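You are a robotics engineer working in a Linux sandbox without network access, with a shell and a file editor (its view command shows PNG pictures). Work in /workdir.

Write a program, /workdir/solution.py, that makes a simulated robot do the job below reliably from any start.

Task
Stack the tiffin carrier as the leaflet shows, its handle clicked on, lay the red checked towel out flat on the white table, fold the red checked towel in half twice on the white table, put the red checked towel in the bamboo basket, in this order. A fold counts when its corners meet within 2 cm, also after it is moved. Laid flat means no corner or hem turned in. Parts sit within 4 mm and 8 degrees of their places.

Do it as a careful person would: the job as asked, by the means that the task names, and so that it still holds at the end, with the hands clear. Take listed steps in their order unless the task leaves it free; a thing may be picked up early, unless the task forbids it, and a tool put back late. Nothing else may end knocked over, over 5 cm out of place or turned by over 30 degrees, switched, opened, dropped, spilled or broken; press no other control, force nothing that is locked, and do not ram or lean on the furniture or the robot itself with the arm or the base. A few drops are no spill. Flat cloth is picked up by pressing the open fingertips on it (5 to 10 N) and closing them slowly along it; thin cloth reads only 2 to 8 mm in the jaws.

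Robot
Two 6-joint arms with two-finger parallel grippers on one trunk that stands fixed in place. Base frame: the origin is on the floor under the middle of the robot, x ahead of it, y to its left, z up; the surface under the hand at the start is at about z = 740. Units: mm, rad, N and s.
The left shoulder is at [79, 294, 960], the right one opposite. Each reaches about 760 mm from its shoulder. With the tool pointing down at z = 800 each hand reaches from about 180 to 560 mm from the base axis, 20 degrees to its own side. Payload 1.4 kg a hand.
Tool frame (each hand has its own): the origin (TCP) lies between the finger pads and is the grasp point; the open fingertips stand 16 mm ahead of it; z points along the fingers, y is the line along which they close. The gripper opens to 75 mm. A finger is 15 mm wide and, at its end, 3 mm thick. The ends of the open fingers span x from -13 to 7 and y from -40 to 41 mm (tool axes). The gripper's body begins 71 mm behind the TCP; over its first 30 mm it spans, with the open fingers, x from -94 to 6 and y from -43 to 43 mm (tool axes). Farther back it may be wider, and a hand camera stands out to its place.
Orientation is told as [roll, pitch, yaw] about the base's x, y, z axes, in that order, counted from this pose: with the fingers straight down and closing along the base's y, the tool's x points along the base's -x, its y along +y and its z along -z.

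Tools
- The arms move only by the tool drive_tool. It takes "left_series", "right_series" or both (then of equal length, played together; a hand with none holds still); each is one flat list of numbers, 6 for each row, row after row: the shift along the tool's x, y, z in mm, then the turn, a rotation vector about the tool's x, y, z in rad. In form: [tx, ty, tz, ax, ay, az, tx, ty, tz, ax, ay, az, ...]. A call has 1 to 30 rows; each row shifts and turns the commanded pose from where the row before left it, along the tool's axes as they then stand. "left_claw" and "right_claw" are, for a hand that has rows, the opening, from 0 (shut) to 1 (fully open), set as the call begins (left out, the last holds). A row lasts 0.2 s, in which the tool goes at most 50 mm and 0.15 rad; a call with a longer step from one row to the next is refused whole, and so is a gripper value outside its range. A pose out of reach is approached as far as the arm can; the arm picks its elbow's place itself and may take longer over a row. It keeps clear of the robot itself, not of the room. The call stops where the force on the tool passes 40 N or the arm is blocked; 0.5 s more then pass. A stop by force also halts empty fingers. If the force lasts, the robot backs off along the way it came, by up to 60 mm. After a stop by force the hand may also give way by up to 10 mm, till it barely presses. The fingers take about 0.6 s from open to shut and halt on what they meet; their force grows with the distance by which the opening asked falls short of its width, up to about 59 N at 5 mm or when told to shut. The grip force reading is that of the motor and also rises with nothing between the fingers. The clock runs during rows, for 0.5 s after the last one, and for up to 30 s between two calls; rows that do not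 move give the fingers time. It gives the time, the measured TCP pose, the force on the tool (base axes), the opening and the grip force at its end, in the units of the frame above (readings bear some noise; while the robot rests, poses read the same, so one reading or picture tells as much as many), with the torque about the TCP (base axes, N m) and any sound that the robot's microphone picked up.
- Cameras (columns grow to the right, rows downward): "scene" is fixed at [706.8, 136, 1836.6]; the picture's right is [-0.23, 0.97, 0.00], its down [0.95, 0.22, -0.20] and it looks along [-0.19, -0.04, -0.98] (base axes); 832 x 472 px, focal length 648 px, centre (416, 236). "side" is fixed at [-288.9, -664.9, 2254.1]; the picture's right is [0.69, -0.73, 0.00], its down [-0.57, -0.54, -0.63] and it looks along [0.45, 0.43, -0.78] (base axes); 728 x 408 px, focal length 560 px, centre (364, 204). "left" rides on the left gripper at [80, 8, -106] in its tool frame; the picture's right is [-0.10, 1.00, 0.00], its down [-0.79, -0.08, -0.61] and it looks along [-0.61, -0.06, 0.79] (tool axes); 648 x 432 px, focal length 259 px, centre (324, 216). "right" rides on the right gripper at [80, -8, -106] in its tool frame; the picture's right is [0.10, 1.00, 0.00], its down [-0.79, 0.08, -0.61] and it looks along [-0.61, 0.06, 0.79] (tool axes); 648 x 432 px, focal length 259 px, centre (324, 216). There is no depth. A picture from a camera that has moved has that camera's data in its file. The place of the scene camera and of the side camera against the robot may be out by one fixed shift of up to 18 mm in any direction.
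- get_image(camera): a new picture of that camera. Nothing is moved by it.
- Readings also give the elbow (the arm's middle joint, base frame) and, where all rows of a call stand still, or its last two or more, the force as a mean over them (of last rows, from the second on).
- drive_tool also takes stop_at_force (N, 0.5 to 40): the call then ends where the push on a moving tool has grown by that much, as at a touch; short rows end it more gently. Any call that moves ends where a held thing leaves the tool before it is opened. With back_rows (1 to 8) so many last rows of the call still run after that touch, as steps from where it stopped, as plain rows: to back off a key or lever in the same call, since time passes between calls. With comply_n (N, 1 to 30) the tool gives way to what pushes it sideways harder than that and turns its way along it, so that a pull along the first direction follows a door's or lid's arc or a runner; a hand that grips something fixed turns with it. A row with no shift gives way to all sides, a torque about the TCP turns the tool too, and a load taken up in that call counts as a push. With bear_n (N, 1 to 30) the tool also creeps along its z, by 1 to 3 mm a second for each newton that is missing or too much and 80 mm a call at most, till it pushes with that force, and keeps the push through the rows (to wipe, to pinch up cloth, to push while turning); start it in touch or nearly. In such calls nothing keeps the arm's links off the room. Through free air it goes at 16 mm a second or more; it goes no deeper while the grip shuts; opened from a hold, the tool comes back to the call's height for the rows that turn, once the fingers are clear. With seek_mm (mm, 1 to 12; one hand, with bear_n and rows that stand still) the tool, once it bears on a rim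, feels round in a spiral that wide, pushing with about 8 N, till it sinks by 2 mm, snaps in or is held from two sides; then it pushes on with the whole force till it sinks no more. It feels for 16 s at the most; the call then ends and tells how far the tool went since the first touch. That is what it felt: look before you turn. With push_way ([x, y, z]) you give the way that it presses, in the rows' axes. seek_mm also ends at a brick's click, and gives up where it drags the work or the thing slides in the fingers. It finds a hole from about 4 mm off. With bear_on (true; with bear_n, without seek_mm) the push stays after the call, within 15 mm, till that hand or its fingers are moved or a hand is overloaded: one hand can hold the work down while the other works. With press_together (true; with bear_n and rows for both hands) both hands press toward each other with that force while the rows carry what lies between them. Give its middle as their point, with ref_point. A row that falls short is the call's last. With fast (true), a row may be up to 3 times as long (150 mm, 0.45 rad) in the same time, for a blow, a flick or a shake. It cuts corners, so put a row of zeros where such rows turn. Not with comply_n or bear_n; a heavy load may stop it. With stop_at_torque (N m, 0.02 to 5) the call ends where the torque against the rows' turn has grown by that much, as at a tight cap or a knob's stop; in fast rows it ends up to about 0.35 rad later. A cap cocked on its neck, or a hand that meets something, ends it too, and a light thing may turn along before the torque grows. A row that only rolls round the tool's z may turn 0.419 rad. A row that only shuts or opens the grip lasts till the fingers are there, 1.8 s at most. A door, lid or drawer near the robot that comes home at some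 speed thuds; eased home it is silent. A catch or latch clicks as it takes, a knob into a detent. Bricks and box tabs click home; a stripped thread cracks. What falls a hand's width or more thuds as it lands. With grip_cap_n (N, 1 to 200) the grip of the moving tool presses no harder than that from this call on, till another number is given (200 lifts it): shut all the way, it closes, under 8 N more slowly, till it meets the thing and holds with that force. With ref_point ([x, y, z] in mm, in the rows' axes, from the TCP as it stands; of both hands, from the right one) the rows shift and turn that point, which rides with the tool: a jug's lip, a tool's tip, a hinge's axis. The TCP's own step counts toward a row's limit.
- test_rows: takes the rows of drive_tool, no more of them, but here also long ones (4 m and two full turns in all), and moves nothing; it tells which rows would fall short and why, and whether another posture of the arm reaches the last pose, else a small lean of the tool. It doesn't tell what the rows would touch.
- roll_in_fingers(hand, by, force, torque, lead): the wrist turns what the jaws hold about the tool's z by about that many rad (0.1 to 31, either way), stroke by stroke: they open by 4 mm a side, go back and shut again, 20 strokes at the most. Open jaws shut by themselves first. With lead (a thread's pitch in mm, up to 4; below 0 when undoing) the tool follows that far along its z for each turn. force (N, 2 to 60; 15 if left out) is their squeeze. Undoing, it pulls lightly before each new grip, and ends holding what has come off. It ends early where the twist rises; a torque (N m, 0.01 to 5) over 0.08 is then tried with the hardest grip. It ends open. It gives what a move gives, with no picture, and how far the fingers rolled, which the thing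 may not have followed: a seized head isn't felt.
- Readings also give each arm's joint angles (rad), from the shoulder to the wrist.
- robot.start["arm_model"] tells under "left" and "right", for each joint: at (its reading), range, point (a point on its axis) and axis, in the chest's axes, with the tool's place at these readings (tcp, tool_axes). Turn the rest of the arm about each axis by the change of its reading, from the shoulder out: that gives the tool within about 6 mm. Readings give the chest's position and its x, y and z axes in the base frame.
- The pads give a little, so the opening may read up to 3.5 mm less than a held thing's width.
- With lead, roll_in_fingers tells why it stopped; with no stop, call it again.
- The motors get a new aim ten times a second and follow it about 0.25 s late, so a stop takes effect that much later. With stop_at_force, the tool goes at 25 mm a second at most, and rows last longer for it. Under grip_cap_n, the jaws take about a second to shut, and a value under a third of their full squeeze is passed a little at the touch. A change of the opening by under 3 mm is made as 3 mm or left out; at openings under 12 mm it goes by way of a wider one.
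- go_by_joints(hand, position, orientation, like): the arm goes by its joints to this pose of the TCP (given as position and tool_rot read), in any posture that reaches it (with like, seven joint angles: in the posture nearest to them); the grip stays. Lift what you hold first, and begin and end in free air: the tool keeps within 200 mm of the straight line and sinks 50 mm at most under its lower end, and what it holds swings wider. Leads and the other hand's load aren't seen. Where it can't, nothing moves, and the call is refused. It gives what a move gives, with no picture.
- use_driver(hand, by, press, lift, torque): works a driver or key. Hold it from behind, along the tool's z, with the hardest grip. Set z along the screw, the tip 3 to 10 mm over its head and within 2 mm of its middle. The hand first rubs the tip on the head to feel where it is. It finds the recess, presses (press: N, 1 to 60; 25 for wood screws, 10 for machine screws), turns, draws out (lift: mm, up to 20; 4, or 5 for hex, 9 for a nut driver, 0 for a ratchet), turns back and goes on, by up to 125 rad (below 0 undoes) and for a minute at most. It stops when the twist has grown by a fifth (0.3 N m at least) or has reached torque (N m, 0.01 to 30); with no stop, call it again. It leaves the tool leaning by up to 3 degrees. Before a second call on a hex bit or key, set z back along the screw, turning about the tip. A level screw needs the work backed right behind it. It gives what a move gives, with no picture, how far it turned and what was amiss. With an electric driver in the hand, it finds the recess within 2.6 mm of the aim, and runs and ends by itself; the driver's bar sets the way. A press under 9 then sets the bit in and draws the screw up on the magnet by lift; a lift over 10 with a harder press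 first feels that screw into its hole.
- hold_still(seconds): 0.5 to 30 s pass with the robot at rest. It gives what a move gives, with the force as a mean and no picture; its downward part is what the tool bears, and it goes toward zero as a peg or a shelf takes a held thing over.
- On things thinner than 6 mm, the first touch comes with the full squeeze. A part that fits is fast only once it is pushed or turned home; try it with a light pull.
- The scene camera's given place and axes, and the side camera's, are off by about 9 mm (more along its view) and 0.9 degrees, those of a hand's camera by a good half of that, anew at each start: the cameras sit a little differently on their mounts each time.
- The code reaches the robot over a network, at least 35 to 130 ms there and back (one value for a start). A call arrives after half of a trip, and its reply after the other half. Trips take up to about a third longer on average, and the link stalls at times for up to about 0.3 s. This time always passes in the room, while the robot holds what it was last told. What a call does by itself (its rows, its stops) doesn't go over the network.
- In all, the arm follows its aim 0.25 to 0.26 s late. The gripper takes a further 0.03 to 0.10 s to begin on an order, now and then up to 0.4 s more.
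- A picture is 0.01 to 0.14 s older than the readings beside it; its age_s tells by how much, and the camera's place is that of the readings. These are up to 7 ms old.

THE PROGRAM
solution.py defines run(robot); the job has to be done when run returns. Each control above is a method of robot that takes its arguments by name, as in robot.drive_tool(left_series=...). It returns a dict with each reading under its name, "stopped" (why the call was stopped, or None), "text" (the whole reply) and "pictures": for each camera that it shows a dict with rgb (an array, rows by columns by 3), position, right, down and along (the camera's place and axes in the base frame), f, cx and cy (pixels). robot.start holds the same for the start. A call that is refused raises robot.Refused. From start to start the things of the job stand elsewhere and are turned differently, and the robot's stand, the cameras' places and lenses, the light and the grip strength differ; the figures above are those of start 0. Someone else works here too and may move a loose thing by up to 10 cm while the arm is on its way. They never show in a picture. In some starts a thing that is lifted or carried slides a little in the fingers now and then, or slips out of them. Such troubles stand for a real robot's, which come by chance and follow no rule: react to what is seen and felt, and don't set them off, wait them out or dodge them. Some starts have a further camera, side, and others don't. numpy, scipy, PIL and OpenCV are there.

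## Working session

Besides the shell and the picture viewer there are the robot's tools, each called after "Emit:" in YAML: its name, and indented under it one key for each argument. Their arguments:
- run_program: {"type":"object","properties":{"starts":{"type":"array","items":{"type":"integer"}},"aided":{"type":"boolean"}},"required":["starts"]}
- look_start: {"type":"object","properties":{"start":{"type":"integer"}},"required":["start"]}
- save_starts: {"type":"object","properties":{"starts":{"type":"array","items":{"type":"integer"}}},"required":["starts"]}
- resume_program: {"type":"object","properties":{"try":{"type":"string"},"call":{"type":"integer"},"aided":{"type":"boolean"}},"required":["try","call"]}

Start 0 reads:
clock: 0.0
left_position: [335.2, 207.5, 988.5]
left_tool_rot: [-0.002, 0.007, 0.0]
left_contact_force: [1.0, -0.3, -0.3]
left_ft_torque: [-0.01, 0.03, 0.0]
left_opening: 75.0
left_finger_force: 0.0
left_joint angles: [0.281, 0.236, 0.0, 1.529, 1.382, 1.567, 0.279]
left_elbow: [138.0, 276.8, 1216.8]
right_position: [312.0, -117.3, 966.7]
right_tool_rot: [0.001, 0.004, 0.002]
right_contact_force: [-0.1, -0.6, -0.3]
right_ft_torque: [0.0, 0.0, 0.0]
right_opening: 75.0
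right_finger_force: 0.1
right_joint angles: [0.552, 0.291, 0.0, 1.543, 1.309, 1.567, 0.55]
right_elbow: [142.0, -250.1, 1213.0]
chest position: [-0.2, -0.1, 960.0]
chest axes: [[1.0, -0.0002, 0.0], [0.0002, 1.0, 0.0], [0.0, 0.0, 1.0]]
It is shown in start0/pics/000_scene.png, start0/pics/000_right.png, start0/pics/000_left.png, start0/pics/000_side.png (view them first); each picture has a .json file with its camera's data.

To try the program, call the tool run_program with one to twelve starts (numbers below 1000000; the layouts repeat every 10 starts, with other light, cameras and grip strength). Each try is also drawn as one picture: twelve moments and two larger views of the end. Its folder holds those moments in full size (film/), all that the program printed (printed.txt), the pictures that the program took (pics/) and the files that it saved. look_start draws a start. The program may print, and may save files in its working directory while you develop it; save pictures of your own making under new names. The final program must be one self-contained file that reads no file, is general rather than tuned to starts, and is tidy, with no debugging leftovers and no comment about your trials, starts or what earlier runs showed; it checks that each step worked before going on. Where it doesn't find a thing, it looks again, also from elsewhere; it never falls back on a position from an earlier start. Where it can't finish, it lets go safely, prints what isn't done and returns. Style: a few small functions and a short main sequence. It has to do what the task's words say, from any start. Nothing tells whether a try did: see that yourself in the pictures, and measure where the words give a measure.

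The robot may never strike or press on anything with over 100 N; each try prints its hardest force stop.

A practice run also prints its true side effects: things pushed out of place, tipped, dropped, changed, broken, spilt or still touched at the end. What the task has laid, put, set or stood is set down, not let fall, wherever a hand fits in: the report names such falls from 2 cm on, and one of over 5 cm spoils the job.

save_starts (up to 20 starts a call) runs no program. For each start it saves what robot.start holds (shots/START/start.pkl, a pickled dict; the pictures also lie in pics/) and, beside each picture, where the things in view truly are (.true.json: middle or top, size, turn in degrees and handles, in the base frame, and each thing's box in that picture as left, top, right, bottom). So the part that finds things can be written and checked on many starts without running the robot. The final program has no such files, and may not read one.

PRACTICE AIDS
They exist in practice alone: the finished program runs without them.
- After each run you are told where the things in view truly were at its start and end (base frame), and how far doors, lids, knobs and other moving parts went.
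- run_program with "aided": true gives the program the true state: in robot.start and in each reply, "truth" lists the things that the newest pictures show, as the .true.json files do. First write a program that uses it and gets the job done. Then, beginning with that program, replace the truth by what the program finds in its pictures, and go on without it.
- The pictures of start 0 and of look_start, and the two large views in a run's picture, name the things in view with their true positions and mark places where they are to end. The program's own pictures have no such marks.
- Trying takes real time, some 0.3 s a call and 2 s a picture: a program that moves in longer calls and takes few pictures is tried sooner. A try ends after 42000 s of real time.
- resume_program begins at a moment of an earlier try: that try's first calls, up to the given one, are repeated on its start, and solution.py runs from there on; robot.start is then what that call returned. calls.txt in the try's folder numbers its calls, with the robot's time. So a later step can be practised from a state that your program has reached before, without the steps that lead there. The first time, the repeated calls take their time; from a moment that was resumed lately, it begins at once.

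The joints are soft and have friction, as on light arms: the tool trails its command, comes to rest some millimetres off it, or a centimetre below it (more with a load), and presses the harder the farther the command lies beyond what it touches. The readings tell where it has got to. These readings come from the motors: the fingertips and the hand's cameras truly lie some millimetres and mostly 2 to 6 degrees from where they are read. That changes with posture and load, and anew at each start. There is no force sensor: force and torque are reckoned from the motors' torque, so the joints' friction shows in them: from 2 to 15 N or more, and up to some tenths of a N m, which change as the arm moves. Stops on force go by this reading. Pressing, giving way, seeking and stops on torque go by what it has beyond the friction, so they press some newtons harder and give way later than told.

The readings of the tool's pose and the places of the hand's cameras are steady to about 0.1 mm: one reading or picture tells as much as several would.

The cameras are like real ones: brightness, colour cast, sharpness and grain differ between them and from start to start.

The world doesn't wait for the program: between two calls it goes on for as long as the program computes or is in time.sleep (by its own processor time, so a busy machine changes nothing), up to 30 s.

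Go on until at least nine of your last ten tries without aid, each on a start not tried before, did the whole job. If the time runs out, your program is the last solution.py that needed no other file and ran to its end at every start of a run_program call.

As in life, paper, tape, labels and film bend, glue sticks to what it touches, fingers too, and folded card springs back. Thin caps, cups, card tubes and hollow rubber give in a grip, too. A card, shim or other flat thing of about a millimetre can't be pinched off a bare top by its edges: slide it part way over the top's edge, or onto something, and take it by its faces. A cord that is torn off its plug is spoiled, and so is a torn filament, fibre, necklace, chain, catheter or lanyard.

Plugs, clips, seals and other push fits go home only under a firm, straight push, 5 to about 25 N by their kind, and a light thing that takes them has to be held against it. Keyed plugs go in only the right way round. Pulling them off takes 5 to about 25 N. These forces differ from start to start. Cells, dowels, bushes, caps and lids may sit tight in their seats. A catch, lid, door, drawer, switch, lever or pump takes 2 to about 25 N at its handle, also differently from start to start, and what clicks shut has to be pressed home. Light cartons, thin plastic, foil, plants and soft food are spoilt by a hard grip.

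```bash
cd /workdir; ls -laR . | head -50; for f in start0/pics/*.json; do echo $f; cat $f; echo; done; nproc; free -g; python3 -c "import cv2, scipy, numpy; print(cv2.__version__, scipy.__version__, numpy.__version__)"; pip list 2>/dev/null
```

```text
.:
total 16
drwxr-xr-x  4 agent agent 4096 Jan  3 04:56 .
drwxr-xr-x 22 root  root  4096 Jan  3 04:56 ..
drwxr-xr-x  2 agent agent 4096 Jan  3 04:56 pics
drwxr-xr-x  3 agent agent 4096 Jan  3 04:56 start0

./pics:
total 8
drwxr-xr-x 2 agent agent 4096 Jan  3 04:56 .
drwxr-xr-x 4 agent agent 4096 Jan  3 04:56 ..

./start0:
total 12
drwxr-xr-x 3 agent agent 4096 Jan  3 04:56 .
drwxr-xr-x 4 agent agent 4096 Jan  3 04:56 ..
drwxr-xr-x 2 agent agent 4096 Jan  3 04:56 pics

./start0/pics:
total 1660
drwxr-xr-x 2 agent agent   4096 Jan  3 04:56 .
drwxr-xr-x 3 agent agent   4096 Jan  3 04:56 ..
-rw-r--r-- 1 agent agent    196 Jan  1  1970 000_left.json
-rw-r--r-- 1 agent agent 369785 Jan  1  1970 000_left.png
-rw-r--r-- 1 agent agent    197 Jan  1  1970 000_right.json
-rw-r--r-- 1 agent agent 332580 Jan  1  1970 000_right.png
-rw-r--r-- 1 agent agent    195 Jan  1  1970 000_scene.json
-rw-r--r-- 1 agent agent 523713 Jan  1  1970 000_scene.png
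-rw-r--r-- 1 agent agent    198 Jan  1  1970 000_side.json
-rw-r--r-- 1 agent agent 440682 Jan  1  1970 000_side.png
start0/pics/000_left.json
{"position": [256.3, 215.1, 1094.8], "right": [0.0999, 0.995, -0.0038], "down": [0.7909, -0.0772, 0.607], "along": [0.6037, -0.0636, -0.7947], "f": 258.9, "cx": 324.0, "cy": 216.0, "age_s": 0.028}
start0/pics/000_right.json
{"position": [232.4, -125.1, 1073.4], "right": [-0.0969, 0.9953, 0.0018], "down": [0.7892, 0.0758, 0.6095], "along": [0.6065, 0.0605, -0.7928], "f": 258.9, "cx": 324.0, "cy": 216.0, "age_s": 0.043}
start0/pics/000_scene.json
{"position": [706.8, 136.0, 1836.6], "right": [-0.2275, 0.9738, 0.0], "down": [0.955, 0.2232, -0.1953], "along": [-0.1902, -0.0444, -0.9807], "f": 648.4, "cx": 416.0, "cy": 236.0, "age_s": 0.099}
start0/pics/000_side.json
{"position": [-288.9, -664.9, 2254.1], "right": [0.6883, -0.7254, 0.0], "down": [-0.5653, -0.5364, -0.6266], "along": [0.4546, 0.4313, -0.7793], "f": 560.5, "cx": 364.0, "cy": 204.0, "age_s": 0.069}
2
               total        used        free      shared  buff/cache   available
Mem:               3           0           3           0           0           3
Swap:              0           0           0
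4.12.0 1.16.1 2.3.5
```

View /workdir/start0/pics/000_scene.png

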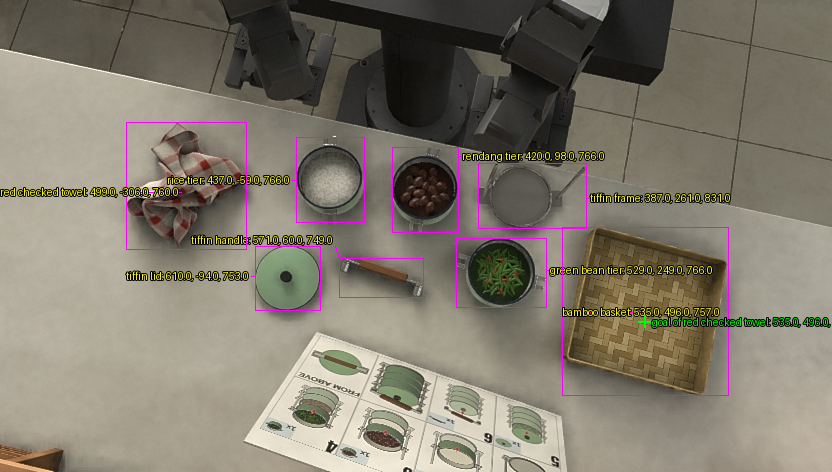

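View /workdir/start0/pics/000_right.png

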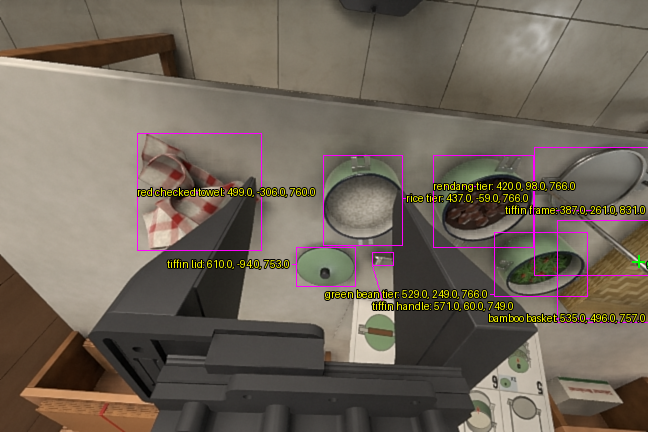

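View /workdir/start0/pics/000_left.png

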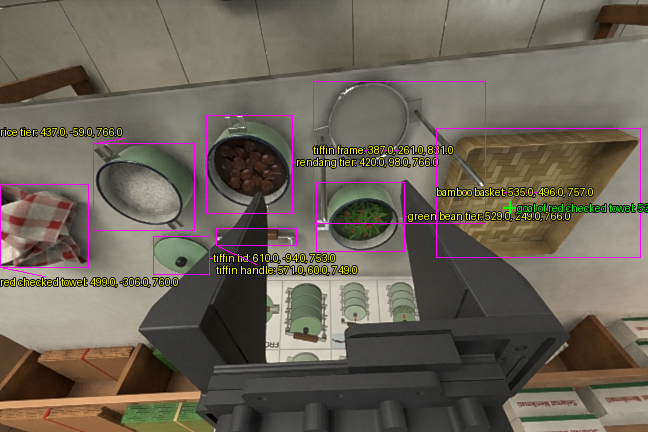

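View /workdir/start0/pics/000_side.png

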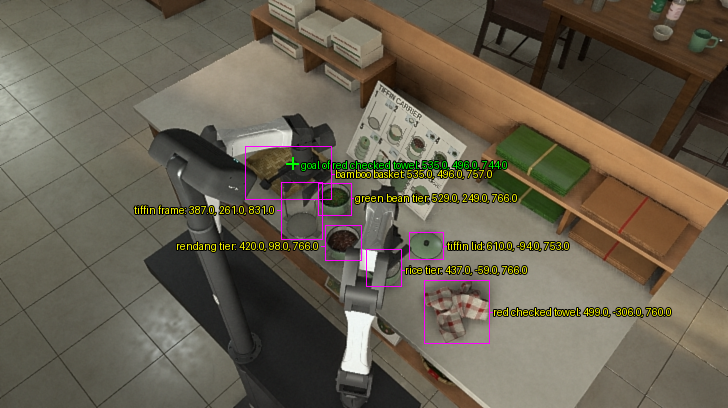

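Emit:
save_starts:
  starts: [0,1,2,3,4,5,6,7,8,9,10,11,12,13,14,15,16,17,18,19]

```text
shots/0: start.pkl, pics/000_scene.true.json, pics/000_right.true.json, pics/000_left.true.json, pics/000_side.true.json
shots/1: start.pkl, pics/000_scene.true.json, pics/000_right.true.json, pics/000_left.true.json, pics/000_side.true.json
shots/2: start.pkl, pics/000_scene.true.json, pics/000_right.true.json, pics/000_left.true.json, pics/000_side.true.json
shots/3: start.pkl, pics/000_scene.true.json, pics/000_right.true.json, pics/000_left.true.json, pics/000_side.true.json
shots/4: start.pkl, pics/000_scene.true.json, pics/000_right.true.json, pics/000_left.true.json, pics/000_side.true.json
shots/5: start.pkl, pics/000_scene.true.json, pics/000_right.true.json, pics/000_left.true.json, pics/000_side.true.json
shots/6: start.pkl, pics/000_scene.true.json, pics/000_right.true.json, pics/000_left.true.json, pics/000_side.true.json
shots/7: start.pkl, pics/000_scene.true.json, pics/000_right.true.json, pics/000_left.true.json, pics/000_side.true.json
shots/8: start.pkl, pics/000_scene.true.json, pics/000_right.true.json, pics/000_left.true.json, pics/000_side.true.json
shots/9: start.pkl, pics/000_scene.true.json, pics/000_right.true.json, pics/000_left.true.json, pics/000_side.true.json
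shots/10: start.pkl, pics/000_scene.true.json, pics/000_right.true.json, pics/000_left.true.json, pics/000_side.true.json
shots/11: start.pkl, pics/000_scene.true.json, pics/000_right.true.json, pics/000_left.true.json, pics/000_side.true.json
shots/12: start.pkl, pics/000_scene.true.json, pics/000_right.true.json, pics/000_left.true.json, pics/000_side.true.json
shots/13: start.pkl, pics/000_scene.true.json, pics/000_right.true.json, pics/000_left.true.json, pics/000_side.true.json
shots/14: start.pkl, pics/000_scene.true.json, pics/000_right.true.json, pics/000_left.true.json, pics/000_side.true.json
shots/15: start.pkl, pics/000_scene.true.json, pics/000_right.true.json, pics/000_left.true.json, pics/000_side.true.json
shots/16: start.pkl, pics/000_scene.true.json, pics/000_right.true.json, pics/000_left.true.json, pics/000_side.true.json
shots/17: start.pkl, pics/000_scene.true.json, pics/000_right.true.json, pics/000_left.true.json, pics/000_side.true.json
shots/18: start.pkl, pics/000_scene.true.json, pics/000_right.true.json, pics/000_left.true.json, pics/000_side.true.json
shots/19: start.pkl, pics/000_scene.true.json, pics/000_right.true.json, pics/000_left.true.json, pics/000_side.true.json
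```

```bash
cd /workdir; ls -R shots/0 shots/1; cat shots/0/pics/000_scene.true.json; echo; python3 -c "
import pickle
d=pickle.load(open('shots/0/start.pkl','rb'))
for k,v in d.items():
    if k!='pictures': print(k, v)
for k,v in d['pictures'].items():
    print(k, {a:(b if a!='rgb' else b.shape) for a,b in v.items()})
"
```

```text
shots/0:
pics
start.pkl

shots/0/pics:
000_left.json
000_left.png
000_left.true.json
000_right.json
000_right.png
000_right.true.json
000_scene.json
000_scene.png
000_scene.true.json
000_side.json
000_side.png
000_side.true.json

shots/1:
pics
start.pkl

shots/1/pics:
000_left.json
000_left.png
000_left.true.json
000_right.json
000_right.png
000_right.true.json
000_scene.json
000_scene.png
000_scene.true.json
000_side.json
000_side.png
000_side.true.json
{"time_s": 0.0, "things": [{"name": "tiffin frame", "centre": [387.0, 261.0, 831.0], "size": [146.0, 108.0, 182.0], "yaw": 100.0, "tilt": 0, "foot_top_z": [740.0, 922.0], "box": [478, 163, 586, 228]}, {"name": "rice tier", "centre": [437.0, -59.0, 766.0], "size": [146.0, 108.0, 52.0], "yaw": -166.0, "tilt": 0, "foot_top_z": [740.0, 791.0], "box": [296, 137, 364, 222]}, {"name": "rendang tier", "centre": [420.0, 98.0, 766.0], "size": [146.0, 108.0, 52.0], "yaw": 180.0, "tilt": 0, "foot_top_z": [740.0, 791.0], "box": [392, 147, 458, 232]}, {"name": "green bean tier", "centre": [529.0, 249.0, 766.0], "size": [146.0, 108.0, 52.0], "yaw": -93.0, "tilt": 0, "foot_top_z": [740.0, 791.0], "box": [456, 238, 546, 307]}, {"name": "tiffin lid", "centre": [610.0, -94.0, 753.0], "size": [108.0, 108.0, 27.0], "yaw": -92.0, "tilt": 0, "foot_top_z": [740.0, 767.0], "box": [255, 246, 320, 310]}, {"name": "tiffin handle", "centre": [571.0, 60.0, 749.0], "size": [143.0, 18.0, 30.0], "yaw": -96.0, "tilt": 90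, "foot_top_z": [740.0, 758.0], "box": [339, 258, 423, 297]}, {"name": "red checked towel", "centre": [499.0, -306.0, 760.0], "corners": [[603.0, -285.0, 746.0], [463.0, -205.0, 755.0], [386.0, -354.0, 741.0], [524.0, -396.0, 741.0]], "top_z": 803.0, "own_corners": [[603.0, -285.0, 746.0], [523.0, -346.0, 741.0], [386.0, -354.0, 741.0], [516.0, -252.0, 784.0]], "lies_open": 0.2, "box": [126, 122, 246, 249]}, {"name": "white table", "top": [737.0, 240.0, 740.0], "size": [1900.0, 814.0], "yaw": -90.0}, {"name": "towel basket", "top": [535.0, 496.0, 744.0], "size": [219.0, 219.0], "yaw": -93.0}, {"name": "bamboo basket", "centre": [535.0, 496.0, 757.0], "size": [225.0, 225.0, 35.0], "yaw": -93.0, "tilt": 0, "foot_top_z": [740.0, 775.0], "box": [562, 227, 728, 395]}]}
stopped None
text clock: 0.0
left_position: [335.2, 207.5, 988.5]
left_tool_rot: [-0.002, 0.007, 0.0]
left_contact_force: [1.0, -0.3, -0.3]
left_ft_torque: [-0.01, 0.03, 0.0]
left_opening: 75.0
left_finger_force: 0.0
left_joint angles: [0.281, 0.236, 0.0, 1.529, 1.382, 1.567, 0.279]
left_elbow: [138.0, 276.8, 1216.8]
right_position: [312.0, -117.3, 966.7]
right_tool_rot: [0.001, 0.004, 0.002]
right_contact_force: [-0.1, -0.6, -0.3]
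right_ft_torque: [0.0, 0.0, 0.0]
right_opening: 75.0
right_finger_force: 0.1
right_joint angles: [0.552, 0.291, 0.0, 1.543, 1.309, 1.567, 0.55]
right_elbow: [142.0, -250.1, 1213.0]
chest position: [-0.2, -0.1, 960.0]
chest axes: [[1.0, -0.0002, 0.0], [0.0002, 1.0, 0.0], [0.0, 0.0, 1.0]]
clock 0.0
left_position [335.2, 207.5, 988.5]
left_tool_rot [-0.002, 0.007, 0.0]
left_contact_force [1.0, -0.3, -0.3]
left_ft_torque [-0.01, 0.03, 0.0]
left_opening 75.0
left_finger_force 0.0
left_joint angles [0.281, 0.236, 0.0, 1.529, 1.382, 1.567, 0.279]
left_elbow [138.0, 276.8, 1216.8]
right_position [312.0, -117.3, 966.7]
right_tool_rot [0.001, 0.004, 0.002]
right_contact_force [-0.1, -0.6, -0.3]
right_ft_torque [0.0, 0.0, 0.0]
right_opening 75.0
right_finger_force 0.1
right_joint angles [0.552, 0.291, 0.0, 1.543, 1.309, 1.567, 0.55]
right_elbow [142.0, -250.1, 1213.0]
chest position [-0.2, -0.1, 960.0]
chest axes [[1.0, -0.0002, 0.0], [0.0002, 1.0, 0.0], [0.0, 0.0, 1.0]]
arm_model {'left': {'at': [0.2803, 0.2351, 0.0, 1.52961, 1.38248, 1.56696, 0.27995], 'range': [[-2.58309, 3.01942], [-1.53589, 2.05949], [0.0, 0.0], [0.03491, 3.05433], [-1.53589, 1.53589], [0.03491, 3.10669], [-2.05949, 2.05949]], 'point': [[60.0, 300.0, -40.9], [79.2, 294.4, 0.0], [79.2, 294.4, 0.0], [138.3, 277.4, 256.7], [380.5, 207.7, 268.4], [418.0, 196.9, 194.1], [379.8, 207.8, 159.1]], 'axis': [[0.0, 0.0, -1.0], [0.2767, 0.961, 0.0], [0.0, 0.0, 0.0], [0.2767, 0.961, 0.0], [0.2767, 0.961, 0.0], [0.9609, -0.2767, -0.0057], [0.0065, 0.002, 1.0]], 'slides': [False, False, False, False, False, False, False], 'tcp': [335.0, 207.5, 28.4], 'tool_axes': [[-1.0, 0.0003, 0.0065], [0.0003, 1.0, -0.002], [-0.0065, -0.002, -1.0]]}, 'right': {'at': [0.55135, 0.29217, 0.0, 1.54217, 1.30882, 1.56696, 0.54995], 'range': [[-2.58309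, 3.01942], [-1.53589, 2.05949], [0.0, 0.0], [0.03491, 3.05433], [-1.53589, 1.53589], [0.03491, 3.10669], [-2.05949, 2.05949]], 'point': [[60.0, -300.0, -40.9], [77.0, -289.5, 0.0], [77.0, -289.5, 0.0], [141.8, -249.7, 252.8], [356.6, -117.6, 246.9], [390.2, -97.0, 172.9], [356.4, -117.6, 137.6]], 'axis': [[0.0, 0.0, 1.0], [-0.5238, 0.8518, 0.0], [0.0, 0.0, 0.0], [-0.5238, 0.8518, 0.0], [-0.5238, 0.8518, 0.0], [-0.8518, -0.5238, 0.0014], [-0.0032, 0.0026, -1.0]], 'slides': [False, False, False, False, False, False, False], 'tcp': [312.0, -117.3, 6.8], 'tool_axes': [[-1.0, -0.0014, 0.0032], [-0.0014, 1.0, 0.0026], [-0.0032, 0.0026, -1.0]]}}
scene {'position': array([ 706.8,  136. , 1836.6]), 'right': array([-0.2275,  0.9738,  0.    ]), 'down': array([ 0.955 ,  0.2232, -0.1953]), 'along': array([-0.1902, -0.0444, -0.9807]), 'f': 648.4, 'cx': 416.0, 'cy': 236.0, 'age_s': 0.099, 'rgb': (472, 832, 3)}
right {'position': array([ 232.4, -125.1, 1073.4]), 'right': array([-0.0969,  0.9953,  0.0018]), 'down': array([0.7892, 0.0758, 0.6095]), 'along': array([ 0.6065,  0.0605, -0.7928]), 'f': 258.9, 'cx': 324.0, 'cy': 216.0, 'age_s': 0.043, 'rgb': (432, 648, 3)}
left {'position': array([ 256.3,  215.1, 1094.8]), 'right': array([ 0.0999,  0.995 , -0.0038]), 'down': array([ 0.7909, -0.0772,  0.607 ]), 'along': array([ 0.6037, -0.0636, -0.7947]), 'f': 258.9, 'cx': 324.0, 'cy': 216.0, 'age_s': 0.028, 'rgb': (432, 648, 3)}
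side {'position': array([-288.9, -664.9, 2254.1]), 'right': array([ 0.6883, -0.7254,  0.    ]), 'down': array([-0.5653, -0.5364, -0.6266]), 'along': array([ 0.4546,  0.4313, -0.7793]), 'f': 560.5, 'cx': 364.0, 'cy': 204.0, 'age_s': 0.069, 'rgb': (408, 728, 3)}
```

```bash
cd /workdir; mkdir -p my; python3 -c "
import pickle, numpy as np, cv2
ims=[]
for s in range(10):
    d=pickle.load(open(f'shots/{s}/start.pkl','rb'))
    p=d['pictures']['scene']
    print(s, list(d['pictures']), p['rgb'].shape, p['position'], p['f'], p['along'], d['pictures']['left']['rgb'].shape, d['pictures']['left']['f'], d['left_position'], d['right_position'], d['chest position'])
    im=cv2.resize(p['rgb'],(832,472))[:,:,::-1].copy()
    cv2.putText(im,str(s),(10,30),0,1,(0,255,255),2)
    ims.append(im)
cv2.imwrite('my/a.png',np.vstack([np.hstack(ims[i:i+2]) for i in (0,2,4)]))
cv2.imwrite('my/b.png',np.vstack([np.hstack(ims[i:i+2]) for i in (6,8)]))
"
```

```text
0 ['scene', 'right', 'left', 'side'] (472, 832, 3) [ 706.8  136.  1836.6] 648.4 [-0.1902 -0.0444 -0.9807] (432, 648, 3) 258.9 [335.2, 207.5, 988.5] [312.0, -117.3, 966.7] [-0.2, -0.1, 960.0]
1 ['scene', 'right', 'left', 'side'] (472, 832, 3) [ 220.1  824.9 1582.7] 400.3 [ 0.2585 -0.5876 -0.7667] (432, 648, 3) 258.9 [228.3, 503.0, 965.5] [288.0, -419.5, 962.2] [0.1, -0.1, 960.0]
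2 ['scene', 'right', 'left', 'side'] (472, 832, 3) [ 988.4  466.2 1625. ] 492.8 [-0.5376 -0.3391 -0.772 ] (432, 648, 3) 258.9 [241.9, 486.3, 1024.3] [310.1, -124.9, 966.0] [-0.1, 0.2, 960.0]
3 ['scene', 'right', 'left', 'side'] (472, 832, 3) [ -67.1  780.4 1493.5] 481.1 [ 0.4611 -0.5564 -0.6912] (432, 648, 3) 258.9 [320.2, 230.0, 1017.0] [293.1, -418.3, 965.7] [-0.2, 0.1, 959.9]
4 ['scene', 'right', 'left', 'side'] (472, 832, 3) [ 275.9  820.1 1637.4] 384.6 [ 0.1746 -0.5638 -0.8073] (432, 648, 3) 258.9 [222.1, 508.5, 965.8] [291.4, -412.8, 962.5] [0.2, 0.0, 960.1]
5 ['scene', 'right', 'left', 'side'] (472, 832, 3) [ 237.6 -373.7 1740.4] 490.0 [ 0.2092  0.5029 -0.8387] (432, 648, 3) 258.9 [205.5, 516.7, 1000.8] [298.2, -396.4, 960.9] [0.0, 0.0, 959.8]
6 ['scene', 'right', 'left', 'side'] (472, 832, 3) [1101.2  349.4 1562. ] 609.7 [-0.7054 -0.1409 -0.6946] (432, 648, 3) 258.9 [315.3, 338.3, 966.6] [272.6, -16.4, 993.2] [0.1, -0.0, 960.0]
7 ['scene', 'right', 'left', 'side'] (472, 832, 3) [  -4.2 -292.3 1704.7] 648.4 [ 0.4841  0.3903 -0.7831] (432, 648, 3) 258.9 [314.2, 237.0, 1027.5] [287.7, -422.1, 965.0] [-0.1, 0.1, 960.0]
8 ['scene', 'right', 'left', 'side'] (472, 832, 3) [ 995.  -137.  1653.9] 542.2 [-0.5317  0.2998 -0.7921] (432, 648, 3) 258.9 [284.5, 277.5, 992.0] [269.9, -33.7, 965.7] [0.0, 0.0, 960.0]
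9 ['scene', 'right', 'left', 'side'] (472, 832, 3) [ 226.5  673.1 1628.9] 395.3 [ 0.2499 -0.5214 -0.8159] (432, 648, 3) 258.9 [244.2, 488.9, 965.4] [253.6, -100.3, 1017.9] [0.0, 0.0, 960.0]
```

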